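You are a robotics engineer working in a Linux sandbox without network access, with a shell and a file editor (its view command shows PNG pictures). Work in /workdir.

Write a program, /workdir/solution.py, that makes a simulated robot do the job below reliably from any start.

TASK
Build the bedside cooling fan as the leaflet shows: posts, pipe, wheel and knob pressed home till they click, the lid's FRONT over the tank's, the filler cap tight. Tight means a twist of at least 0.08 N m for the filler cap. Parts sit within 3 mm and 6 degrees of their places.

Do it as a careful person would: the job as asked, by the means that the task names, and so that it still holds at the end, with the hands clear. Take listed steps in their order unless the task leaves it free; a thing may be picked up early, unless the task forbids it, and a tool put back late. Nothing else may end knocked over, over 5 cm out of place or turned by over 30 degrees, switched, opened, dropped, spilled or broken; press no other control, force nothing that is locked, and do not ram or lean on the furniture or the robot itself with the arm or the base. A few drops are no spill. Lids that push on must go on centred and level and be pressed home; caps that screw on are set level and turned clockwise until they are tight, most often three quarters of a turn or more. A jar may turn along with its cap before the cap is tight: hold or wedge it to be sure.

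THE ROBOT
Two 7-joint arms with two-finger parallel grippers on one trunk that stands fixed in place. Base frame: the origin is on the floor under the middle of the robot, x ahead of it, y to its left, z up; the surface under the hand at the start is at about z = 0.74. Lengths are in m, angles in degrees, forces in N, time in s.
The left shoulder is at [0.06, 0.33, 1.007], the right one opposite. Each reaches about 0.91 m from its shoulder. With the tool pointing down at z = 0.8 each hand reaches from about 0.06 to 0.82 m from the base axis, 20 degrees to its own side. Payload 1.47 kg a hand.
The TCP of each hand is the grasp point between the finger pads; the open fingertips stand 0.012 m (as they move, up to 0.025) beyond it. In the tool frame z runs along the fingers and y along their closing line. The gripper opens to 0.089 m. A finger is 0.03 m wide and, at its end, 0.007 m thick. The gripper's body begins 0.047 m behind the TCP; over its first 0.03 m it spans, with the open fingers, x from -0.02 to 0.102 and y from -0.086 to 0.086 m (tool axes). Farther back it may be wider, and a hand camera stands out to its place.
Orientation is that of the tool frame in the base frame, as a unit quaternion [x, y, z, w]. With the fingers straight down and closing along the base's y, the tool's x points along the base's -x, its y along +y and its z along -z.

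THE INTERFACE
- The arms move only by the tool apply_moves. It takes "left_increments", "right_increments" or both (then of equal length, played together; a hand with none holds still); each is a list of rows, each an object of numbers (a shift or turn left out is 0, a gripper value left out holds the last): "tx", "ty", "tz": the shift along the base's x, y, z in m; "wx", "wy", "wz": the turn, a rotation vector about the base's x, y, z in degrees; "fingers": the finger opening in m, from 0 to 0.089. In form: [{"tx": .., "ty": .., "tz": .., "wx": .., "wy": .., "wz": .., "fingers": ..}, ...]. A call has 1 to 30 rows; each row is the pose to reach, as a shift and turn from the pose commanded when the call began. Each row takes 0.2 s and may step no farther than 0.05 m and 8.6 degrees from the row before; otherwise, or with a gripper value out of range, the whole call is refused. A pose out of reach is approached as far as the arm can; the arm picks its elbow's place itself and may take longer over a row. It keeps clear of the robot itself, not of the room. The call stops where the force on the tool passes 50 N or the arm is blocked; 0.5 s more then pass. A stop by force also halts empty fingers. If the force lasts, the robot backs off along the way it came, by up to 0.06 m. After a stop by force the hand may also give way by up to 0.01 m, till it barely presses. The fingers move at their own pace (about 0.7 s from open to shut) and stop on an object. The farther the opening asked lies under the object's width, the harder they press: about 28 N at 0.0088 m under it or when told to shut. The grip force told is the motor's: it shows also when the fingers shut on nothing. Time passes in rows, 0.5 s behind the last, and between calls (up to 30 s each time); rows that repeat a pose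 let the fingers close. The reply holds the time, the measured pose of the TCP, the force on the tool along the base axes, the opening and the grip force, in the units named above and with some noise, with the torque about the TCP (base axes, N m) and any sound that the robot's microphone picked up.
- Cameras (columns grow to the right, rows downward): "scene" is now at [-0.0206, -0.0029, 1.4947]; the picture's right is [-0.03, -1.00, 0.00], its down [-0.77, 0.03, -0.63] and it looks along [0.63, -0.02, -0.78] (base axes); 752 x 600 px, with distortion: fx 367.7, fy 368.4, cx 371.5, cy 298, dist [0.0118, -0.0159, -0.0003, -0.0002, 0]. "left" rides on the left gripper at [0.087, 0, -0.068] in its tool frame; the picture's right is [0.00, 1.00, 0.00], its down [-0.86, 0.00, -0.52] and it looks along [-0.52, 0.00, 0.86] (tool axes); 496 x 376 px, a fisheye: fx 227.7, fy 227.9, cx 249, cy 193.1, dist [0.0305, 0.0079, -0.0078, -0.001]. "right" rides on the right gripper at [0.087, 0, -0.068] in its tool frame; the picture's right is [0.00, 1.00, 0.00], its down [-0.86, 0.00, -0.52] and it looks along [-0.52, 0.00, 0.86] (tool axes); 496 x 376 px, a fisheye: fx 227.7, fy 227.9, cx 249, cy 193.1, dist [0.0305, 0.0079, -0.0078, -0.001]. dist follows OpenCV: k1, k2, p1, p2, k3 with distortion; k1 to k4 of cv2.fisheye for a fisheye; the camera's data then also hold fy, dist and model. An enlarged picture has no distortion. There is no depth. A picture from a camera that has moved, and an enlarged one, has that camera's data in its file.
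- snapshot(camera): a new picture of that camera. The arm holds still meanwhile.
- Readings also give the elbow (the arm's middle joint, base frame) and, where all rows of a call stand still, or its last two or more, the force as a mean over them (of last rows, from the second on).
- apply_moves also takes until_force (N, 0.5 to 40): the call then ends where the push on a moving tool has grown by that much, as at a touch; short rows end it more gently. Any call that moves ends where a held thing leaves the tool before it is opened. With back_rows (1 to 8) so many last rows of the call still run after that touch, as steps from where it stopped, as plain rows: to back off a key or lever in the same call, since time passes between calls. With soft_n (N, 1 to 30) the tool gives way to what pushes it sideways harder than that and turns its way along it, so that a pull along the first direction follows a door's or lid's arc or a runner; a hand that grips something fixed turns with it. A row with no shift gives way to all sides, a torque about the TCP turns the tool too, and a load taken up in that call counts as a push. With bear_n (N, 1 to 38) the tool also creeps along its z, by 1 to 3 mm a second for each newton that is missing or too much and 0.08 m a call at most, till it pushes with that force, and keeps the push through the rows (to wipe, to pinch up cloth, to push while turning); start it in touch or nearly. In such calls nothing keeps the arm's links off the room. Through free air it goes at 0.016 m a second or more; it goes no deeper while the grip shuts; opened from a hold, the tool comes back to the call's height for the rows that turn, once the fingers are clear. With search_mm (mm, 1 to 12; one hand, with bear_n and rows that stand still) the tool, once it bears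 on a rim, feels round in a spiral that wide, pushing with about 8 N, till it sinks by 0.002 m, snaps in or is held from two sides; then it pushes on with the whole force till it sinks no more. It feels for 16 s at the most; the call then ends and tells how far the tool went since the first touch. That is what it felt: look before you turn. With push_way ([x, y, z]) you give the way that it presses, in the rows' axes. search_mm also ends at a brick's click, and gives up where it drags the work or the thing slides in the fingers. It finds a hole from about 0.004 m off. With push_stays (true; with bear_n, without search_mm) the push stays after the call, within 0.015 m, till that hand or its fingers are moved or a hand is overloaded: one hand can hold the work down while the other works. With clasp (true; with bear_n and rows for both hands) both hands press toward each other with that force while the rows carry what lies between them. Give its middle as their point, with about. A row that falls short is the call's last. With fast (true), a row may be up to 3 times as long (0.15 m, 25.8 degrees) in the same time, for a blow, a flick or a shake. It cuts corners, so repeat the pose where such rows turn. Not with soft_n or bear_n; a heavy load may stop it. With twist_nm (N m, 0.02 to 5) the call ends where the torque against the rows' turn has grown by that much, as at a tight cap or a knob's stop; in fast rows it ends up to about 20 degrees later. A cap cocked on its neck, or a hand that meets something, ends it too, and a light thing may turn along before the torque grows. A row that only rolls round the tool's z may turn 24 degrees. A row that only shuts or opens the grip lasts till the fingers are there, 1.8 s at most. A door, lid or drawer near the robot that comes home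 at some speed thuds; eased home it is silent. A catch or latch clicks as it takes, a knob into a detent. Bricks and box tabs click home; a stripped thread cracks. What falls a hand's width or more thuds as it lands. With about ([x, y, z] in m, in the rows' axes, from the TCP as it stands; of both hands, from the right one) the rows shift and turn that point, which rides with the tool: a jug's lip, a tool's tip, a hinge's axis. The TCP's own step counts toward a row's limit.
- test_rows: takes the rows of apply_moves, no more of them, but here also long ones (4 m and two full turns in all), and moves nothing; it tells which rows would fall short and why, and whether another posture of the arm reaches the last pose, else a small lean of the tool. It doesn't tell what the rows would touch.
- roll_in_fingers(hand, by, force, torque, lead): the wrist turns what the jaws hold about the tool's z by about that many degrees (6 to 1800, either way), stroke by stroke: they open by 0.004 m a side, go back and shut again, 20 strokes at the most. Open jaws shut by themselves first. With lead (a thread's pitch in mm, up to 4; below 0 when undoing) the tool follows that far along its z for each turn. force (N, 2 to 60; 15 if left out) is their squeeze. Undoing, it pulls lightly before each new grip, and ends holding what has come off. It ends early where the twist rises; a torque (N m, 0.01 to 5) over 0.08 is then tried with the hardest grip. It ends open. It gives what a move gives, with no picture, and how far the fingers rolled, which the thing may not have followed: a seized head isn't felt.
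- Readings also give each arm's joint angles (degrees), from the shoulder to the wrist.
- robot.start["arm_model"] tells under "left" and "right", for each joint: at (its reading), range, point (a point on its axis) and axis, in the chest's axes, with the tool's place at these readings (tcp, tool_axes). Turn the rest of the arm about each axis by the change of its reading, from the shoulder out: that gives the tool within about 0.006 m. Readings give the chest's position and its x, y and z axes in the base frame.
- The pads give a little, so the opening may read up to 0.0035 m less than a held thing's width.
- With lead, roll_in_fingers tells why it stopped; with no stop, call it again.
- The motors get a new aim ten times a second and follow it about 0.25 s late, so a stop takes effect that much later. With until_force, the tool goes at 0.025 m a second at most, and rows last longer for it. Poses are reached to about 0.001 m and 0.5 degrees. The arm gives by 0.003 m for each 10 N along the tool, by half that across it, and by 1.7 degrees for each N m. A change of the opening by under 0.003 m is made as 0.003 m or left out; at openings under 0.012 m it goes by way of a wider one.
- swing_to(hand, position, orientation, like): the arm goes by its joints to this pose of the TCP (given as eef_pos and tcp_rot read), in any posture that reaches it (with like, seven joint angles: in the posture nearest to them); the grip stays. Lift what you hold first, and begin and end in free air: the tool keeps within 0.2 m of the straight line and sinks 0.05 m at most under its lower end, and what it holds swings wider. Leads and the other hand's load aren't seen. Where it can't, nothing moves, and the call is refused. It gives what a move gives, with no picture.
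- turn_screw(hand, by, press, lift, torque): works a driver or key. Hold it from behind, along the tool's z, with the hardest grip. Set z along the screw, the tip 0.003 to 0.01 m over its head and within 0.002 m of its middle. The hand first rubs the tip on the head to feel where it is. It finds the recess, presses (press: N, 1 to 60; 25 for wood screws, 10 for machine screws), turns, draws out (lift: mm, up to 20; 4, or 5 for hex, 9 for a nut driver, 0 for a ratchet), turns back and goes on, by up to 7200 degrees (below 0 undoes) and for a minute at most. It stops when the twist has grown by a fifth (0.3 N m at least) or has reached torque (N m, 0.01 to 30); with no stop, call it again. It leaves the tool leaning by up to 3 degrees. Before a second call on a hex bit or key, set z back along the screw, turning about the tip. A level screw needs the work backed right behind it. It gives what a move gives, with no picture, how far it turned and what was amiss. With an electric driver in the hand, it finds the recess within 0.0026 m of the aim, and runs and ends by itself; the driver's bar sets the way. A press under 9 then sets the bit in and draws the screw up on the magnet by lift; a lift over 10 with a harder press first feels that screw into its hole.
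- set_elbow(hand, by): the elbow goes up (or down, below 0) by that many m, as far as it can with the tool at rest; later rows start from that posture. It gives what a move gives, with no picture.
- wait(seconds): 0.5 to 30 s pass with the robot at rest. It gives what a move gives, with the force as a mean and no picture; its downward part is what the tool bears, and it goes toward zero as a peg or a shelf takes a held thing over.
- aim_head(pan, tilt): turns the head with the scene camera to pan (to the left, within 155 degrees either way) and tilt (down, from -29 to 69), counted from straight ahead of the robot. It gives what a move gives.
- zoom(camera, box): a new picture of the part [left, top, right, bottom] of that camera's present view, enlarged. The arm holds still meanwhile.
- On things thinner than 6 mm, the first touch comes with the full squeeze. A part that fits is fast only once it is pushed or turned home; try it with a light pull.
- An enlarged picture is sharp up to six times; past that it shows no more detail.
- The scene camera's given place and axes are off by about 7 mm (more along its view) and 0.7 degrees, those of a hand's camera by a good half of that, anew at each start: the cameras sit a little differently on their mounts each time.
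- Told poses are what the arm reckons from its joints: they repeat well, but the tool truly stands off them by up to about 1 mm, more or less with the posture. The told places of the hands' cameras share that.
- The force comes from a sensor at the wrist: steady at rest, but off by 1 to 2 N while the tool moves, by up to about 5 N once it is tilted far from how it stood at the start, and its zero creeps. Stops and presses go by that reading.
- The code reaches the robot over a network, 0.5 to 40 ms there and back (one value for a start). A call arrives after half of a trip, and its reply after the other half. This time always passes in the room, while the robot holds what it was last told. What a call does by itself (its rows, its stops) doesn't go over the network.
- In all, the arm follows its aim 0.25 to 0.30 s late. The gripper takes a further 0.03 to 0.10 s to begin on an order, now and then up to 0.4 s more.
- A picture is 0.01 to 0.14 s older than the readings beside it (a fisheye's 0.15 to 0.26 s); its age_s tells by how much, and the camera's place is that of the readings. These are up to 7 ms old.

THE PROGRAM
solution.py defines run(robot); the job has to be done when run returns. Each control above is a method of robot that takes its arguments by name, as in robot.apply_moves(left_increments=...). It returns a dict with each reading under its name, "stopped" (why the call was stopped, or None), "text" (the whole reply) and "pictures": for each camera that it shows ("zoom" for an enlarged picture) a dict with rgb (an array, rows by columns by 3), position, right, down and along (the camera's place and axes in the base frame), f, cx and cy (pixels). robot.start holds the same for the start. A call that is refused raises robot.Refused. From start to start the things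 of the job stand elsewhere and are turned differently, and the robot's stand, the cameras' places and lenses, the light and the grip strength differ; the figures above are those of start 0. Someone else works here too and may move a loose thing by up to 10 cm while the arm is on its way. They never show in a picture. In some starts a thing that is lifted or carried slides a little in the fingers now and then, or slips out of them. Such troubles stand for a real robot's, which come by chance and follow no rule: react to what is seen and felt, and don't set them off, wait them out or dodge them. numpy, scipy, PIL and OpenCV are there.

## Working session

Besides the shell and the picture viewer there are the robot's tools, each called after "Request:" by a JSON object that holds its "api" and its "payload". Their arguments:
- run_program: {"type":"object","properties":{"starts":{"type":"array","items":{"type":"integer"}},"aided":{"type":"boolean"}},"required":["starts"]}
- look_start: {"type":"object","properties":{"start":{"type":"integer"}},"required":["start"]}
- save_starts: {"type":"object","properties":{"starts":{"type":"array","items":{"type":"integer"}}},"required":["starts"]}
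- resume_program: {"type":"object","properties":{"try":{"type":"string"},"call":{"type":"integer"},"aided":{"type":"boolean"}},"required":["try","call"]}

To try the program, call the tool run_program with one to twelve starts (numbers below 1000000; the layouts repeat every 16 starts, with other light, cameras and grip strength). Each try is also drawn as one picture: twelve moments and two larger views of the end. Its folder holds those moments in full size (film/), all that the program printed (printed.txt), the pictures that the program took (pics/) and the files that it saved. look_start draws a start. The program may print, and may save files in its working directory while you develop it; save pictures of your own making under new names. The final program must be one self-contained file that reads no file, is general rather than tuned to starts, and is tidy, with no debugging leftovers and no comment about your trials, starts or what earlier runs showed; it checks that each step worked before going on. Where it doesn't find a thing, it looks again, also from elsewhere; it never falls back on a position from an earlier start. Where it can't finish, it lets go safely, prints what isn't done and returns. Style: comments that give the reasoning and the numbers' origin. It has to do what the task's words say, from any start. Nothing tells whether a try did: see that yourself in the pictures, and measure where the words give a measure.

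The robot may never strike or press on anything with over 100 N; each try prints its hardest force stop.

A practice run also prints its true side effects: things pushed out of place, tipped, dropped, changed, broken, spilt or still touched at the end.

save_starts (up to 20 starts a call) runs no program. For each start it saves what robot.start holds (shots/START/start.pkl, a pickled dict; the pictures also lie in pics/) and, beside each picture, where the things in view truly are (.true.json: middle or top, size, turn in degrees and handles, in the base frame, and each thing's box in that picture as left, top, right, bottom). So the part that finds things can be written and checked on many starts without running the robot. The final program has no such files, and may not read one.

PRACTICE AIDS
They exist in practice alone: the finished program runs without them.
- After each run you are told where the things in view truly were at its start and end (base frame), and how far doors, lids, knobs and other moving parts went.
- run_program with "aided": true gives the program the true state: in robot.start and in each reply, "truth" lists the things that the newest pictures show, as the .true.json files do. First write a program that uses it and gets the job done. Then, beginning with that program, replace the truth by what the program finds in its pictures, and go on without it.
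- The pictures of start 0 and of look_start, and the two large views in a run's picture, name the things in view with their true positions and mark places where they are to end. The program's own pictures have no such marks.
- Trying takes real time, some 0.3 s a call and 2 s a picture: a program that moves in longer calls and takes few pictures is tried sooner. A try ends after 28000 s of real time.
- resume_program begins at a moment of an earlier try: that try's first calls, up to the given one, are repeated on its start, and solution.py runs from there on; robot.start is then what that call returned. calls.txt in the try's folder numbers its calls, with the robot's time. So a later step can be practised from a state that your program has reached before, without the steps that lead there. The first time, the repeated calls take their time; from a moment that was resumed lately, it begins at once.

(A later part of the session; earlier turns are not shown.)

```bash
cd /workdir && wc -l src/* && ls runs | tail -20
```

```text
  110 src/a_head.py
  162 src/b_shapes.py
   81 src/c_parts.py
  253 src/d_view.py
  105 src/e_survey.py
  294 src/f_arm.py
  130 src/g_plan.py
  196 src/h_bench.py
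  391 src/i_job.py
   83 src/z_dev.py
 1805 total
008_start20
008_start24
008_start25
008_start28
009_start29
010_start29
011_start18
011_start28
012_start17
012_start28
013_start17
013_start20
013_start25
013_start28
014_start17
014_start28
015_start17
015_start20
015_start25
015_start28
```

```bash
cd /workdir && cat src/i_job*
```

```text
# ---------------------------------------------------------------------------------------------
# The job
# ---------------------------------------------------------------------------------------------

HARDEST_FIT = 38  # N; push fits take 35 at most
SNAP_WAY = 4.5 * MM  # a push fit grips over this last stretch
# Where to try next if a part lands on the rim of its seat. The lead-ins catch about 1.5 mm.
FEELS = [np.zeros(3)] + [carry(turn(a * Z), radius * MM * X) for radius, count in ((2, 5), (4, 8))
                         for a in np.arange(count) * 360 / count]


class Job(Bench):
    def __init__(self, robot):
        super().__init__(robot)
        self.plan = None  # of the part that was taken last
        self.far_tank = False

    def host(self, step):
        return next(piece for piece in self.tank.pieces if piece.name == step.host)

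    def seat(self, step):
        return self.host(step).pose @ step.seat

    def headroom(self, step):
        """How high over its seat the part is clear of all that the tank holds."""
        return self.tank.corners[:, 2].max() + 0.022 - self.seat(step)[2, 3]

    def source(self, name):
        """The next part of this kind, and the things that stay behind when it is taken."""
        if name in self.things or name in self.missing:
            self.require(name)
            return self.things[name], self.besides(name)
        rack = next(rack.name for rack in RACKS if any(slot.name == name for slot in rack.load))
        self.require(rack)
        rack = self.things[rack]
        slot = next(slot for slot in rack.load if slot.name == name)
        rest = replace(rack, load=tuple(other for other in rack.load if other is not slot))
        return slot.at(rack.pose @ slot.pose), self.besides(rack.name) + [rest]

    # Taking a part

    def plan_step(self, step, thing, others, arms):
        return plan_move(arms, thing, self.seat(step), others, self.headroom(step),
                         HANDLING[step.name].drop * MM)

    def stopover(self, step, thing, others):
        """A free place and pose on the table from which the part can go to its seat in one grip."""
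        spots = lattice(np.arange(0.4, 0.66, 0.03), spread(0.45, 0.03), [TABLE + 0.005])
        space = np.minimum(gaps_to(others, spots, 0, 0.13), self.table.margin(spots) + 0.02)
        spots = spots[np.argsort(0.1 * norm(spots - (0.5, 0, TABLE)) - space)[:24:4]]
        rests = lying(thing)[::5] if thing.name == "pipe" else [upright(0, 0)] + lying(thing)[::5]
        best = (-np.inf, None)
        for spot, rest in itertools.product(spots, rests):
            pose = shift(*spot[:2]) @ rest
            second = self.plan_step(step, thing.at(pose), others, self.arms)
            if second and second.merit > best[0]:
                first = plan_move(self.arms, thing, pose, others, LIFT, 2 * MM)
                if first and min(first.merit + 0.7, second.merit) > best[0]:
                    best = min(first.merit + 0.7, second.merit), pose
            if best[0] > GOOD_PLAN + 0.3:
                break
        return best

    def inspect(self, arm, front, thing, others):
        """Measures the part from this pose. Flat and lying ones need a second view from aside."""
        stands, everything = [front], others + [thing]
        if thing.name in (*FLAT, "pipe") or tilt_of(thing.pose) > 10:
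            sides = np.array([shift(z=0.03) @ front @ shift(x, y)
                              for x in (0, -0.04) for y in (0.075, -0.075)])
            sight = [1 + sum(arm.sees(side, thing.corners, others)) for side in sides]
            free = (arm.posture(sides)[2] < 1) & (arm.room(sides, hand_balls(0.089), everything) > 0.7)
            if free.any():
                stands.insert(0, sides[np.argmax(free * sight)])
        views = []
        for stand in stands:
            arm.travel(stand, everything, min(HANDLING[thing.name].width * MM + 0.04, 0.089))
            views.append(arm.look(surroundings(thing, 0.02)))
        thing = measure(views, thing, others)
        if thing is None:
            raise Trouble("it is not where it should be")
        return thing

    def take(self, plan, thing, others):
        arm, width = plan.arm, HANDLING[thing.name].width * MM
        tool = plan.source @ plan.grip
        arm.travel(tool @ shift(z=-STAND_BACK), others + [thing], width + TAKING_PLAY)
        arm.glide(tool @ shift(z=-0.045))
        if arm.feel_to(tool) > 3 * MM:
            raise Trouble("the fingers met something on their way")
        arm.settle(tool)
        # The pads centre the part between them; along them it stays where it is.
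        off = inverse(arm.pose) @ tool
        held = shift(*off[:3, 3] * (1, 0, 1)) @ turn(turn_between(np.eye(4), off) * Y) @ inverse(plan.grip)
        arm.fingers(0)
        if abs(arm.opening - width) > 3 * MM:
            arm.fingers(width + TAKING_PLAY)
            raise Trouble("the fingers missed it")
        arm.held, arm.held_width, self.plan = thing.at(held), arm.opening, plan
        self.things = {other.name: other for other in others}

    def fetch(self, step):
        """Takes the step's part in a grip that suits its seat, putting it down once if need be."""
        for _ in range(3):
            thing, others = self.source(step.name)
            plan, stop = self.plan_step(step, thing, others, self.arms), None
            if (plan is None or plan.merit < GOOD_PLAN) and thing.shape.size[0] < 0.06:
                merit, pose = self.stopover(step, thing, others)
                if merit > (plan.merit + 0.3 if plan else -np.inf):
                    stop = pose

            def choose(arms):
                found = (self.plan_step(step, thing, others, arms) if stop is None
                         else plan_move(arms, thing, stop, others, LIFT, 2 * MM))
                if found is None:
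                    raise OutOfReach("no grip suits both its place and its seat")
                return found

            plan = choose(self.arms)
            back = STAND_BACK + 0.06 * (step.name == "lid")
            thing = self.inspect(self.use(plan.arm), plan.source @ plan.grip @ shift(z=-back),
                                 thing, others)
            if step.name in self.things:
                self.note(thing)
            self.take(choose([plan.arm]), thing, others)
            plan.arm.glide(shift(z=LIFT) @ plan.arm.pose, 0.01)
            if stop is None:
                return
            self.put_down(self.plan.target)
        raise Trouble("it could not be brought into a good grip")

    def let_go(self, arm):
        """Opens, notes where the part was left, and draws the hand back."""
        thing, arm.held = arm.held.at(arm.pose @ arm.held.pose), None
        self.note(thing)
        arm.fingers(HANDLING[thing.name].width * MM + LEAVING_PLAY)
        arm.glide(arm.pose @ shift(z=-0.045), 0.01)

    def put_down(self, pose):
        arm = self.plan.arm
        tool = pose @ arm.held.inward
        arm.travel(shift(z=LIFT) @ tool, self.besides())
        arm.settle(shift(z=0.03) @ tool, arm.held.pose[:3, 3])
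        arm.feel_to(shift(z=-3 * MM) @ tool)
        self.let_go(arm)

    # Fitting it

    def landmarks(self):
        """The fan's crisp and rigid parts as one thing, points on their edges, and its other parts."""
        tank = levelled(self.tank)
        lids = [piece for piece in tank.pieces if piece.name == "lid"]
        marks = lids[0] if lids else replace(tank, load=tuple(p for p in tank.load if p.name == "post"))
        points = np.vstack([carry(piece.pose, piece.shape.edges[::3, :3]) for piece in marks.pieces])
        names = {piece.name for piece in marks.pieces}
        return marks, points, [piece for piece in tank.pieces if piece.name not in names]

    def overlook(self, arm, above):
        """A pose near this one from which the hand and its load hide little of the fan."""
        away = unit((above @ MOUNT)[:3, 1] * (1, 1, 0))
        tools = np.array([moved(above, back * away + rise * Z)
                          for rise in (0, 0.06) for back in (0, 0.04, 0.08, 0.12)])
        points, things = self.landmarks()[1], self.besides()
        sight = np.array([1 + sum(arm.sees(tool, points, things)) for tool in tools])
        free = (arm.posture(tools)[2] < 1) & (arm.room(tools, arm.balls(arm.opening), things) > 0.5)
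        return tools[np.argmax(free * np.minimum(sight, 60) * (1 - 3 * norm((tools - above)[:, :3, 3])))]

    def sight_fan(self, arm, reach):
        """Measures the fan with the hand that works on it, unless that sees too little of it."""
        marks, points, rest = self.landmarks()
        points = points[arm.sees(arm.pose, points, self.besides())]
        if len(points) < 20:
            return
        view = arm.look((points[:, None] + lattice((-1, 1), (-1, 1)) * reach * MM).reshape(-1, 3))
        rest += self.besides("tank") + ([arm.held.at(arm.pose @ arm.held.pose)] if arm.held else [])
        seen, likeness = locate([view], marks, rest, (reach, reach, 0), AT_REST,
                                spins=yaws(reach / 4, 1.5))
        if likeness < SEEN:
            raise Trouble("the tank is not where it was")
        self.note(self.tank.at(seen.pose @ marks.inward @ levelled(self.tank).pose))

    def sight_held(self, arm, thorough):
        """Measures how far the part has slid down, and if thorough, any other way it has moved."""
        held, things = arm.held.at(arm.pose @ arm.held.pose), self.besides()
        views = [arm.look(held.corners)]
        pads = upright(*carry(arm.pose, (fingertip(arm.opening) - 0.01) * Z),
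                       heading(arm.pose[:3, 1]) - 90)
        freedom = (0.8, 0.5, 3, 0.4, 0.4, 0.4) if thorough else (0.1, 0.1, 3, 0.05, 0.05, 0.05)
        if thorough and held.name in FLAT:  # seen edge-on, all hangs on the corner under the camera
            feet = carry(held.pose, lattice((-0.5, 0.5), [0]) * held.shape.size)
            foot = feet[norm(feet - views[0].eye).argmin()]
            views.append(arm.look(foot + lattice((-0.02, 0.02), (-0.02, 0.02), (0, 0.06))))
        found, likeness = locate(views, held, things, (0, 0, 12), freedom, pads)
        if thorough:
            # Flat pads leave a part three ways to move: along them, down, and round their normal.
            knocked, better = locate(views, held, things, (6, 0, 12), (3, 0.7, 3, 0.5, 3, 0.5), pads,
                                     spread(10, 1.25)[:, None] * Y)
            if better > likeness + 0.07:
                found, likeness = knocked, better
        if likeness > SEEN - 0.1:  # it is known to be there, but lies in the hand's shadow
            arm.held = found.at(inverse(arm.pose) @ found.pose)

    def find_way_in(self, arm, step, tool):
        """Lowers the part onto its seat. Returns how high above that it comes to rest."""
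        handling, aside = HANDLING[step.name], np.zeros(3)
        entry = handling.entry * MM
        inside = (entry + SNAP_WAY * (handling.pusher is not None)) / 2
        for number, feel in enumerate(FEELS):
            along, across = self.seat(step)[:3, :2].T
            aside = along * (aside @ along) + across * (feel @ across) / 3 if step.name in FLAT else feel
            arm.settle(shift(*aside) @ tool(entry + 4 * MM), arm.held.pose[:3, 3])
            lowest = shift(z=(tool(handling.drop * MM or -6 * MM) - arm.pose)[2, 3]) @ arm.pose
            # A flat part touches with a corner, and 5 N there would turn it in the fingers.
            arm.feel_to(lowest, 2.5 if step.name in FLAT else TOUCH, 0.0015)
            if step.name not in FLAT and (arm.pose - tool(inside))[2, 3] > 0:
                arm.press(9, 4 * MM)  # on a lead-in it now slides to the middle
                arm.feel_to(shift(z=(lowest - arm.pose)[2, 3]) @ arm.pose, step=0.0015)
            high = (arm.pose - tool(0))[2, 3]
            DEV("feel", number, aside / MM, "high", high / MM)
            if high < -5 * MM:
                raise Trouble("it has missed its seat")
            if high < min(inside, 0.012):
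                return high
            if step.name in FLAT:
                aside = aside - 1.2 * MM * np.sign(arm.contact_side() @ along) * along
            arm.glide(shift(z=entry + 4 * MM - (arm.pose - tool(0))[2, 3]) @ arm.pose)
            if number % 4 == 0:
                self.sight_held(arm, False)
        raise Trouble("it does not find its way in")

    def deliver(self, step):
        arm, handling = self.use(self.plan.arm), HANDLING[step.name]
        merits, targets = rate_end(arm, step.name, arm.held.inward[None], self.seat(step),
                                   self.besides(), LEAVING_PLAY, self.headroom(step),
                                   (handling.drop + 2) * MM)
        if np.isinf(merits[0]):
            self.put_down(self.plan.source)
            raise OutOfReach("its seat cannot be reached in this grip")
        turned = inverse(self.seat(step)) @ targets[0]

        def tool(height):
            return shift(z=height) @ self.seat(step) @ turned @ arm.held.inward

        arm.travel(self.overlook(arm, tool(self.headroom(step))), self.besides())
        self.sight_held(arm, True)
        self.sight_fan(arm, 10)
        arm.glide(tool(self.headroom(step)))
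        if arm.feel_to(tool((handling.entry + 10) * MM)) > 7 * MM:
            raise Trouble("it met something on its way down")
        self.sight_fan(arm, 3)
        arm.sounds = ""
        high = self.find_way_in(arm, step, tool)
        if handling.pusher is not None:
            arm.press(HARDEST_FIT, max(high, SNAP_WAY) + 2 * MM)
        elif high > (handling.drop + 1.5) * MM:
            arm.press(10, high)
        if step.name == "cap":
            self.screw_down(arm)
        self.let_go(arm)
        if handling.pusher is not None and not arm.clicked:
            self.push_home(step)

    def push_home(self, step):
        """Presses on the part's top with the fingertips: a stiff fit slides in the pads."""
        thing = self.things[step.name].at(self.seat(step))
        self.note(thing)
        opening = HANDLING[step.name].pusher * MM
        leans = np.arange(0, 31, 5)
        holds = np.array([shift(z=thing.shape.height) @ DOWN @ turn(lean * Y)
                          @ shift(z=-fingertip(opening)) for lean in leans])
        arm = self.plan.arm
        merits, poses = rate_end(arm, step.name, holds, thing.pose, self.besides(step.name), 0, 0.02, 0)
        best = np.argmax(merits - leans / 20)
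        if np.isinf(merits[best]):
            raise OutOfReach("its top cannot be reached")
        tool = poses[best] @ holds[best]
        arm.travel(shift(z=0.035) @ tool, self.besides(), opening)
        arm.settle(shift(z=0.018) @ tool)
        arm.feel_to(shift(z=-3 * MM) @ tool, step=0.002)
        arm.press(HARDEST_FIT + 4, 0.012)
        arm.glide(arm.pose @ shift(z=-0.035), 0.01)
        if not arm.clicked:
            raise Trouble("it did not click")

    def screw_down(self, arm):
        arm.call("roll_in_fingers", hand=arm.side, by=900, force=25, torque=0.15, lead=3)

    def confirm(self, step):
        """Counts the part to the fan if it has clicked, or if a look shows it in its seat."""
        arm, symmetry = self.plan.arm, HANDLING[step.name].symmetry
        yaw = yaw_of(inverse(self.seat(step)) @ self.things[step.name].pose)
        seated = self.things[step.name].at(self.seat(step) @ turn((yaw - wrap(yaw, symmetry)) * Z))
        if HANDLING[step.name].pusher is None:
            back = 0.025 + 0.06 * (step.name == "lid")
            found = self.inspect(arm, arm.pose @ shift(z=-back), seated, self.besides(step.name))
            self.note(found)
            DEV("confirm", step.name, (found.middle - seated.middle) @ seated.pose[:3, :3] / MM, turn_between(seated.pose, found.pose) @ seated.pose[:3, :3], arm.sounds)
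            if norm(found.middle - seated.middle) > 3.5 * MM or tilt_of(found.pose) > 5:
                raise Trouble("it does not sit right")
        del self.things[step.name]
        self.note(replace(self.tank, load=(*self.tank.load, seated.at(self.tank.inward @ seated.pose))))

    # Making room

    def draw_tank_near(self):
        """Slides the tank to where both hands reach over it, upright and with a tall part."""
        self.survey()
        self.require("tank")
        tank, others = self.tank, self.besides("tank")
        outline, tops = frame(84, 84, 5)[:, :3], frame(SOCKET, SOCKET, 0)[:, :3]
        moves = lattice(spread(0.28, 0.01), spread(0.16, 0.01), spread(30, 10))
        moves = moves[(moves[:, 0] < 0.015) & (moves[:, 0] + tank.pose[0, 3] > 0.44)]

        def slid(move, share=1):
            return moved(tank.pose, (*move[:2] * share, 0), move[2] * share * Z)

        def awkwardness(pose):
            # The left hand brings the tall parts, so it counts more than the right.
            left, right = (norm((carry(pose, tops) - arm.shoulder)[:, :2]).max() for arm in self.arms)
            return max(left, right - 0.06, 0.58) + 0.0003 * abs(wrap(yaw_of(pose), 90))

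        def is_free(move):
            edges = np.array([carry(slid(move, share), outline) for share in np.linspace(0, 1, 9)])
            gaps = gaps_to(others, edges, 0, 0.03).min(1)
            return (self.table.margin(edges[-1]).min() > 0.01 and gaps[-1] > 0.02
                    and gaps.min() > min(0.012, gaps[0] - MM))

        prices = np.array([awkwardness(slid(move)) + 0.02 * norm(move[:2]) for move in moves])
        better = np.argsort(prices)[:sum(prices < awkwardness(tank.pose) - 0.02)]
        move = next(filter(is_free, moves[better]), None)
        if move is None:
            return
        goal, plans = slid(move), []
        for arm in self.arms:
            holds, prices = grips("tank")
            merits, sources = rate_end(arm, "tank", holds, tank.pose, self.besides(), LEAVING_PLAY, 0, 0)
            k = np.argmax(merits - prices)
            plans.append(Plan(merits[k] - prices[k], arm, tank.inward @ sources[k] @ holds[k],
                              tank.pose, goal))
        plan = max(plans, key=lambda plan: plan.merit)
        if np.isinf(plan.merit):
            return
        tank = self.inspect(self.use(plan.arm), tank.pose @ plan.grip @ shift(z=-STAND_BACK), tank, others)
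        self.note(tank)
        self.take(replace(plan, source=tank.pose), tank, others)
        plan.arm.glide(goal @ tank.inward @ plan.arm.pose, 0.005, until_force=12)
        self.let_go(plan.arm)
        self.survey()

    # The whole

    def carry_out(self, step):
        """Does one step, with a fresh look and a new try after each mishap."""
        for tries_left in reversed(range(6)):
            try:
                self.prepare()
                if not (self.plan and self.plan.arm.held):
                    if self.far_tank:
                        self.draw_tank_near()
                        self.far_tank = False
                    self.fetch(step)
                self.deliver(step)
                self.confirm(step)
                return
            except (Trouble, self.robot.Refused) as trouble:
                print(f"{step.name}: {trouble}")
                if not tries_left:
                    raise
                self.far_tank |= isinstance(trouble, OutOfReach)
                self.back_off()
                self.survey()

    def back_off(self):
        for arm in (arm for arm in self.arms if not arm.parked):
            if arm.held and arm.opening < HANDLING[arm.held.name].width * MM - 3 * MM:
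                self.note(arm.held.at(self.plan.source))
                arm.held = None
            arm.glide(shift(z=0.05) @ arm.pose if arm.held else arm.pose @ shift(z=-0.05), 0.01)


def run(robot):
    job = Job(robot)
    for number, step in enumerate(STEPS):
        if number < len(job.things["tank"].load if job.things else ()): continue  # DEV(
        job.far_tank = step.name == "pad" and STEPS[number - 1].name != "pad"
        try:
            job.carry_out(step)
        except (Trouble, robot.Refused):
            print("Not done:", ", ".join(step.name for step in STEPS[number:]))
            return
    job.use(None)
    print("The fan is built.")
```

```bash
cd /workdir && cat src/a_head.py src/b_shapes.py src/c_parts.py
```

```text
"""Builds the bedside cooling fan as its leaflet shows.

The scene camera finds all things roughly. Each hand's camera is calibrated on the tank and
then measures a part just before it is taken, again in the fingers over its seat, and once
more where it was left. All three are fits of small solid models to the edges in a picture.
The same models tell the planner which grips and paths are free.

Lengths are in m and angles in degrees, except in the models, which are given in mm.
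"""
import itertools
from dataclasses import dataclass, replace
from functools import cache, cached_property

import cv2
import numpy as np
from scipy.optimize import least_squares
from scipy.spatial import ConvexHull
from scipy.spatial.transform import Rotation

MM = 0.001
TABLE = 0.74
X, Y, Z = np.eye(3)


class Trouble(Exception):
    """A step did not go as planned. The caller lets go, looks again and tries anew."""


class OutOfReach(Trouble):
    """A trouble that drawing the tank nearer may cure."""


# ---------------------------------------------------------------------------------------------
# Poses (4 x 4 matrices)
# ---------------------------------------------------------------------------------------------

def norm(v):
    return np.linalg.norm(v, axis=-1)


def unit(v):
    return v / (norm(v)[..., None] + 1e-12)


def wrap(angle, period=360):
    return (angle + period / 2) % period - period / 2


def heading(v):
    return np.degrees(np.arctan2(v[..., 1], v[..., 0]))


def angle_between(a, b):
    return np.degrees(np.arccos(np.clip((unit(a) * unit(b)).sum(-1), -1, 1)))


def shift(x=0.0, y=0.0, z=0.0):
    pose = np.eye(4)
    pose[:3, 3] = x, y, z
    return pose


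def turn(vector):
    """The turn by a rotation vector in degrees."""
    pose = np.eye(4)
    pose[:3, :3] = cv2.Rodrigues(np.radians(np.asarray(vector, float)))[0]
    return pose


def turn_between(start, end):
    """The rotation vector (base axes, degrees) that takes one orientation to the other."""
    return Rotation.from_matrix(end[:3, :3] @ start[:3, :3].T).as_rotvec(degrees=True)


def moved(pose, by=(0, 0, 0), spin=(0, 0, 0), about=None):
    """The pose turned about a point (its origin if none is given), then shifted; base axes."""
    about = pose[:3, 3] if about is None else about
    return shift(*(about + by)) @ turn(spin) @ shift(*-about) @ pose


def inverse(pose):
    return np.linalg.inv(pose)


def carry(pose, points):
    return points @ pose[:3, :3].T + pose[:3, 3]


def upright(x, y, z=TABLE, yaw=0.0):
    return shift(x, y, z) @ turn(yaw * Z)


def yaw_of(pose):
    return heading(pose[:3, 0])


def tilt_of(pose):
    return angle_between(pose[:3, 2], Z)


def spread(reach, step):
    """Evenly spaced values from -reach to reach, with 0 among them."""
    count = int(reach / step + 1e-6)
    return np.arange(-count, count + 1) * step


def lattice(xs, ys, zs=(0.0,)):
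    return np.stack(np.meshgrid(xs, ys, zs, indexing="ij"), -1).reshape(-1, 3).astype(float)


# ---------------------------------------------------------------------------------------------
# Solid models
# ---------------------------------------------------------------------------------------------

@dataclass
class Solid:
    """A block, or a drum with its axis along z."""
    centre: np.ndarray
    half: np.ndarray
    is_drum: bool
    colour: str
    edged: bool


def block(xs, ys, zs, colour=None, edged=True):
    """Each extent is a (from, to) pair or a half width about 0, in mm."""
    low, high = np.array([(-e, e) if np.isscalar(e) else sorted(e) for e in (xs, ys, zs)]).T * MM
    return Solid((low + high) / 2, (high - low) / 2, False, colour, edged)


def drum(radius, zs, colour=None, at=(0, 0), edged=True):
    return Solid(np.array([*at, np.mean(zs)]) * MM,
                 np.array([radius, radius, (zs[1] - zs[0]) / 2]) * MM, True, colour, edged)


def line(start, end):
    """Points along an edge with its direction: rows of six numbers. The ends are in mm."""
    start, end = np.array(start, float), np.array(end, float)
    count = int(np.clip(norm(end - start) / 2, 6, 16))
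    share = (np.arange(count)[:, None] + 1) / (count + 1)
    return np.c_[(start + share * (end - start)) * MM, np.tile(unit(end - start), (count, 1))]


def frame(half_x, half_y, z, at=(0, 0)):
    corners = [(at[0] + i * half_x, at[1] + j * half_y, z)
               for i, j in ((1, 1), (-1, 1), (-1, -1), (1, -1))]
    return np.vstack([line(corners[k - 1], corners[k]) for k in range(4)])


def circle(radius, z, at=(0, 0)):
    a = np.linspace(0, 2 * np.pi, int(np.clip(4 * radius, 12, 48)), endpoint=False)
    points = np.c_[at[0] + radius * np.cos(a), at[1] + radius * np.sin(a), np.full(len(a), z)]
    return np.c_[points * MM, -np.sin(a), np.cos(a), 0 * a]


class Shape:
    """Solids in a thing's own frame (origin under its middle), and further edges drawn on it."""

    def __init__(self, solids, marks=()):
        self.solids = solids
        self.centres = np.array([s.centre for s in solids])
        self.halves = np.array([s.half for s in solids])
        self.drums = np.array([s.is_drum for s in solids])
        low, high = (self.centres - self.halves).min(0), (self.centres + self.halves).max(0)
        self.corners = lattice(*zip(low, high))
        self.middle, self.size = (low + high) / 2, high - low
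        self.height, self.radius = high[2], norm(self.size) / 2
        edges = [np.zeros((0, 6)), *marks]
        for solid in (s for s in solids if s.edged):
            (x, y, z), (a, b, c) = solid.centre / MM, solid.half / MM
            for level in (z - c, z + c):
                edges.append(circle(a, level, (x, y)) if solid.is_drum
                             else frame(a, b, level, (x, y)))
            if not solid.is_drum:
                edges += [line((x + i, y + j, z - c), (x + i, y + j, z + c))
                          for i in (-a, a) for j in (-b, b)]
        self.edges = np.vstack(edges)

    def edges_from(self, eye):
        """All edges, with the outlines that the drums have for this eye (own frame)."""
        edges = [self.edges]
        for solid in (s for s in self.solids if s.is_drum and s.edged):
            to_eye, radius = (eye - solid.centre)[:2], solid.half[0]
            if norm(to_eye) > 1.5 * radius:
                for side in (-1, 1):
                    a = np.radians(heading(to_eye)) + side * np.arccos(radius / norm(to_eye))
                    mid = solid.centre + radius * np.array([np.cos(a), np.sin(a), 0])
                    edges.append(line((mid - solid.half * Z) / MM, (mid + solid.half * Z) / MM))
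        return np.vstack(edges)

    def entries(self, eye, rays, grow=0.0):
        """For each ray and solid, how many ray lengths from the eye it enters (inf: never)."""
        origin, half = eye - self.centres, np.maximum(self.halves + grow, 1e-5)
        rays = np.where(abs(rays) < 1e-9, 1e-9, rays)[:, None]
        first, second = (-half - origin) / rays, (half - origin) / rays
        enter, leave = np.minimum(first, second).max(-1), np.maximum(first, second).min(-1)
        a = (rays[..., :2] ** 2).sum(-1)
        b = (rays[..., :2] * origin[:, :2]).sum(-1)
        square = b ** 2 - a * ((origin[:, :2] ** 2).sum(-1) - half[:, 0] ** 2)
        root = np.sqrt(np.maximum(square, 0))
        enter = np.where(self.drums, np.maximum(enter, (-b - root) / a), enter)
        leave = np.where(self.drums, np.minimum(leave, (-b + root) / a), leave)
        return np.where((enter < leave) & (enter > 0), enter, np.inf)

    def distance(self, points):
        """How far each point (own frame) is from the surface; below 0 inside."""
        offset = points[:, None] - self.centres
        out = abs(offset) - self.halves
        out[:, self.drums, 0] = norm(offset[:, self.drums, :2]) - self.halves[self.drums, 0]
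        out[:, self.drums, 1] = -1
        return (norm(np.maximum(out, 0)) + np.minimum(out.max(-1), 0)).min(-1)


@dataclass(frozen=True, eq=False)
class Thing:
    """A shape at a pose. Its load (what stands in it) is posed in its frame and moves with it."""
    name: str
    shape: Shape
    pose: np.ndarray
    load: tuple = ()

    def at(self, pose):
        return replace(self, pose=pose)

    @cached_property
    def pieces(self):
        return [replace(self, load=())] + [piece for part in self.load
                                           for piece in part.at(self.pose @ part.pose).pieces]

    @cached_property
    def inward(self):
        return inverse(self.pose)

    @cached_property
    def corners(self):
        return np.vstack([carry(piece.pose, piece.shape.corners) for piece in self.pieces])

    @property
    def middle(self):
        return self.corners.mean(0)

    def entries(self, eye, rays, grow=0.0):
        return self.shape.entries(carry(self.inward, eye), rays @ self.pose[:3, :3], grow)


def pieces_of(things):
    return [piece for thing in things for piece in thing.pieces]


def first_hit(things, eye, rays, grow=0.0):
    """For each ray, how many ray lengths from the eye it meets one of the things."""
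    depth, directions = np.full(len(rays), np.inf), unit(rays)
    for piece in pieces_of(things):
        way = carry(piece.pose, piece.shape.middle) - eye
        near = way @ way - (directions @ way) ** 2 < (piece.shape.radius + 2 * grow) ** 2
        if near.any():
            depth[near] = np.minimum(depth[near], piece.entries(eye, rays[near], grow).min(1))
    return depth


def gaps_to(things, points, radii, enough=0.05):
    """How far each ball is from the things; exact where that is under enough."""
    flat, radii = points.reshape(-1, 3), np.broadcast_to(radii, points.shape[:-1]).ravel()
    distance = np.full(len(flat), np.inf)
    for piece in pieces_of(things):
        local = carry(piece.inward, flat)
        near = (abs(local - piece.shape.middle) - piece.shape.size / 2).max(1) < radii + enough
        if near.any():
            distance[near] = np.minimum(distance[near], piece.shape.distance(local[near]))
    return np.minimum(distance - radii, enough).reshape(points.shape[:-1])


# The kit's sizes, measured in calibrated pictures from several sides. FRONT is at -y.
CORNERS = ((1, 1), (-1, 1), (1, -1), (-1, -1))
RIM, SOCKET, CHANNEL = 40, 72, 57.5
RING_AT, ROD_AT, CUP_AT = (-24, 24), (26, 26), (0, -27)
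SPINDLE_AT, NECK_AT = (42.5, -50), (49, 53)
LEAFLET_LEAN = 20


def tank_shape():
    walls = [block(*sides[::order], (0, RIM), "blue", False)
             for s in (-1, 1) for sides in [(84, (66 * s, 84 * s))] for order in (1, -1)]
    bosses = [block((60 * i, 84 * i), (60 * j, 84 * j), (0, RIM), "blue", False)
              for i, j in CORNERS]
    inside = [block(66, 66, (0, 8), edged=False), block(49, (46, 49), (0, 30), edged=False),
              block((46, 49), 49, (0, 30), edged=False),
              block((-49, -46), 49, (0, 30), edged=False),
              drum(24, (8, 42), "dark", CUP_AT), drum(20.5, (8, 16), None, RING_AT),
              drum(6, (8, 32), None, ROD_AT), drum(2.4, (32, 61), None, ROD_AT)]
    marks = [frame(84, 84, RIM), frame(84, 84, 4)]
    marks += [frame(8, 8, RIM, (SOCKET * i, SOCKET * j)) for i, j in CORNERS]
    return Shape(walls + bosses + inside, marks)


def post_shape():
    """A square bar on a tenon, with a groove 6 mm wide down each side that flares at the top."""
    marks = [line((*at, 18), (*at, 134)) for a in (-3, 3) for b in (-10, 10)
             for at in ((a, b), (b, a))]
    marks += [line((10 * i, 10 * j, 18), (10 * i, 10 * j, 134)) for i, j in CORNERS]
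    marks += [frame(2, 2, 138, (7 * i, 7 * j))[1::2] for i, j in CORNERS]
    marks += [frame(5, 5, 138), frame(10, 10, 18)]
    return Shape([block(10, 10, (18, 134), "blue", False), block(7, 7, (0, 18), "blue", False),
                  block(9, 9, (134, 138), "blue", False)], marks)


SHAPES = {
    "tank": tank_shape(),
    "basket": Shape([drum(17, (0, 36), "green")], [circle(15.2, 36)]),
    "pump": Shape([drum(13.4, (0, 48), "dark"), drum(12, (48, 50), "dark"),
                   drum(4, (50, 60.5), "dark"), drum(3, (60, 62), "dark")], [circle(13.5, 30)]),
    "float": Shape([drum(13.8, (2.5, 19.5), "orange"), drum(11.2, (0, 22), "orange")],
                   [circle(4.5, 22)]),
    "motor": Shape([drum(20, (0, 36)), drum(18, (35, 38), "pale"), drum(2.8, (38, 51.5), "pale"),
                    drum(2, (51, 53), "pale")], [circle(20, 10), circle(20, 27)]),
    "pipe": Shape([drum(8, (0, 17), "pale"), drum(6, (17, 79), "pale"),
                   drum(12, (79, 88), "pale"), drum(9, (87, 91), "pale")]),
    "wheel": Shape([drum(29, (0, 61), "grey"), drum(29, (61, 63), "pale")], [circle(22, 63)]),
    # Rounded edges make a pad look half a mm smaller all round than it is.
    "pad": Shape([block(47.6, 7.3, (0.5, 137.5), "straw")],
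                 [frame(48.3, 7.8, z) for z in (23, 69, 115)]),
    "post": post_shape(),
    "panel": Shape([block(66, 2, (0, 119), "pale")]),
    "grille": Shape([block(66, 2, (0, 119), "dark")]),
    "lid": Shape([block(86, 86, (0, 12), "pale"), block(40, 7, (31, 44), "dark"),
                  block((30, 40), 7, (12, 31), edged=False),
                  block((-40, -30), 7, (12, 31), edged=False),
                  drum(11.5, (12, 23), None, NECK_AT, False), drum(8.7, (23, 23.4), "dark", NECK_AT),
                  drum(3, (12, 25), None, SPINDLE_AT)], [circle(10, 13, SPINDLE_AT)]),
    "knob": Shape([drum(12, (0, 18), "red")]),
    "cap": Shape([drum(16.5, (0, 16), "navy"), drum(14.5, (16, 18), "navy")]),
    "leaflet": Shape([block(211, 2, (0, 80), "pale", False), block(211, 2, (80, 312), None, False)],
                     [line((-211, -2, 0), (211, -2, 0))]
                     + [line((x, -2, 0), (x, -2, 80)) for x in (-211, 211)]),
    "pad rack": Shape([block(40, 63, (0, 28), edged=False)]),
    "panel rack": Shape([block(50, 68, (0, 28), edged=False)]),
    "post rack": Shape([block((-100, 150), 22, (0, 6), "straw"), block(90, 15, (6, 22), None, False),
                        drum(4, (6, 20), None, (125, 0), False)]),
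}


def part(name, x=0.0, y=0.0, z=0.0, yaw=0.0, load=()):
    """A thing of the kit at a place given in mm."""
    return Thing(name, SHAPES[name], upright(x * MM, y * MM, z * MM, yaw), tuple(load))


RACKS = (part("post rack", load=[part("post", x, 0, 8) for x in (75, 25, -25, -75)]),
         part("pad rack", load=[part("pad", 0, y, 6) for y in (-46, 0, 46)]),
         part("panel rack", load=[part("panel", 0, y, 6) for y in (57, 19, -19)]
              + [part("grille", 0, -57, 6)]))
```

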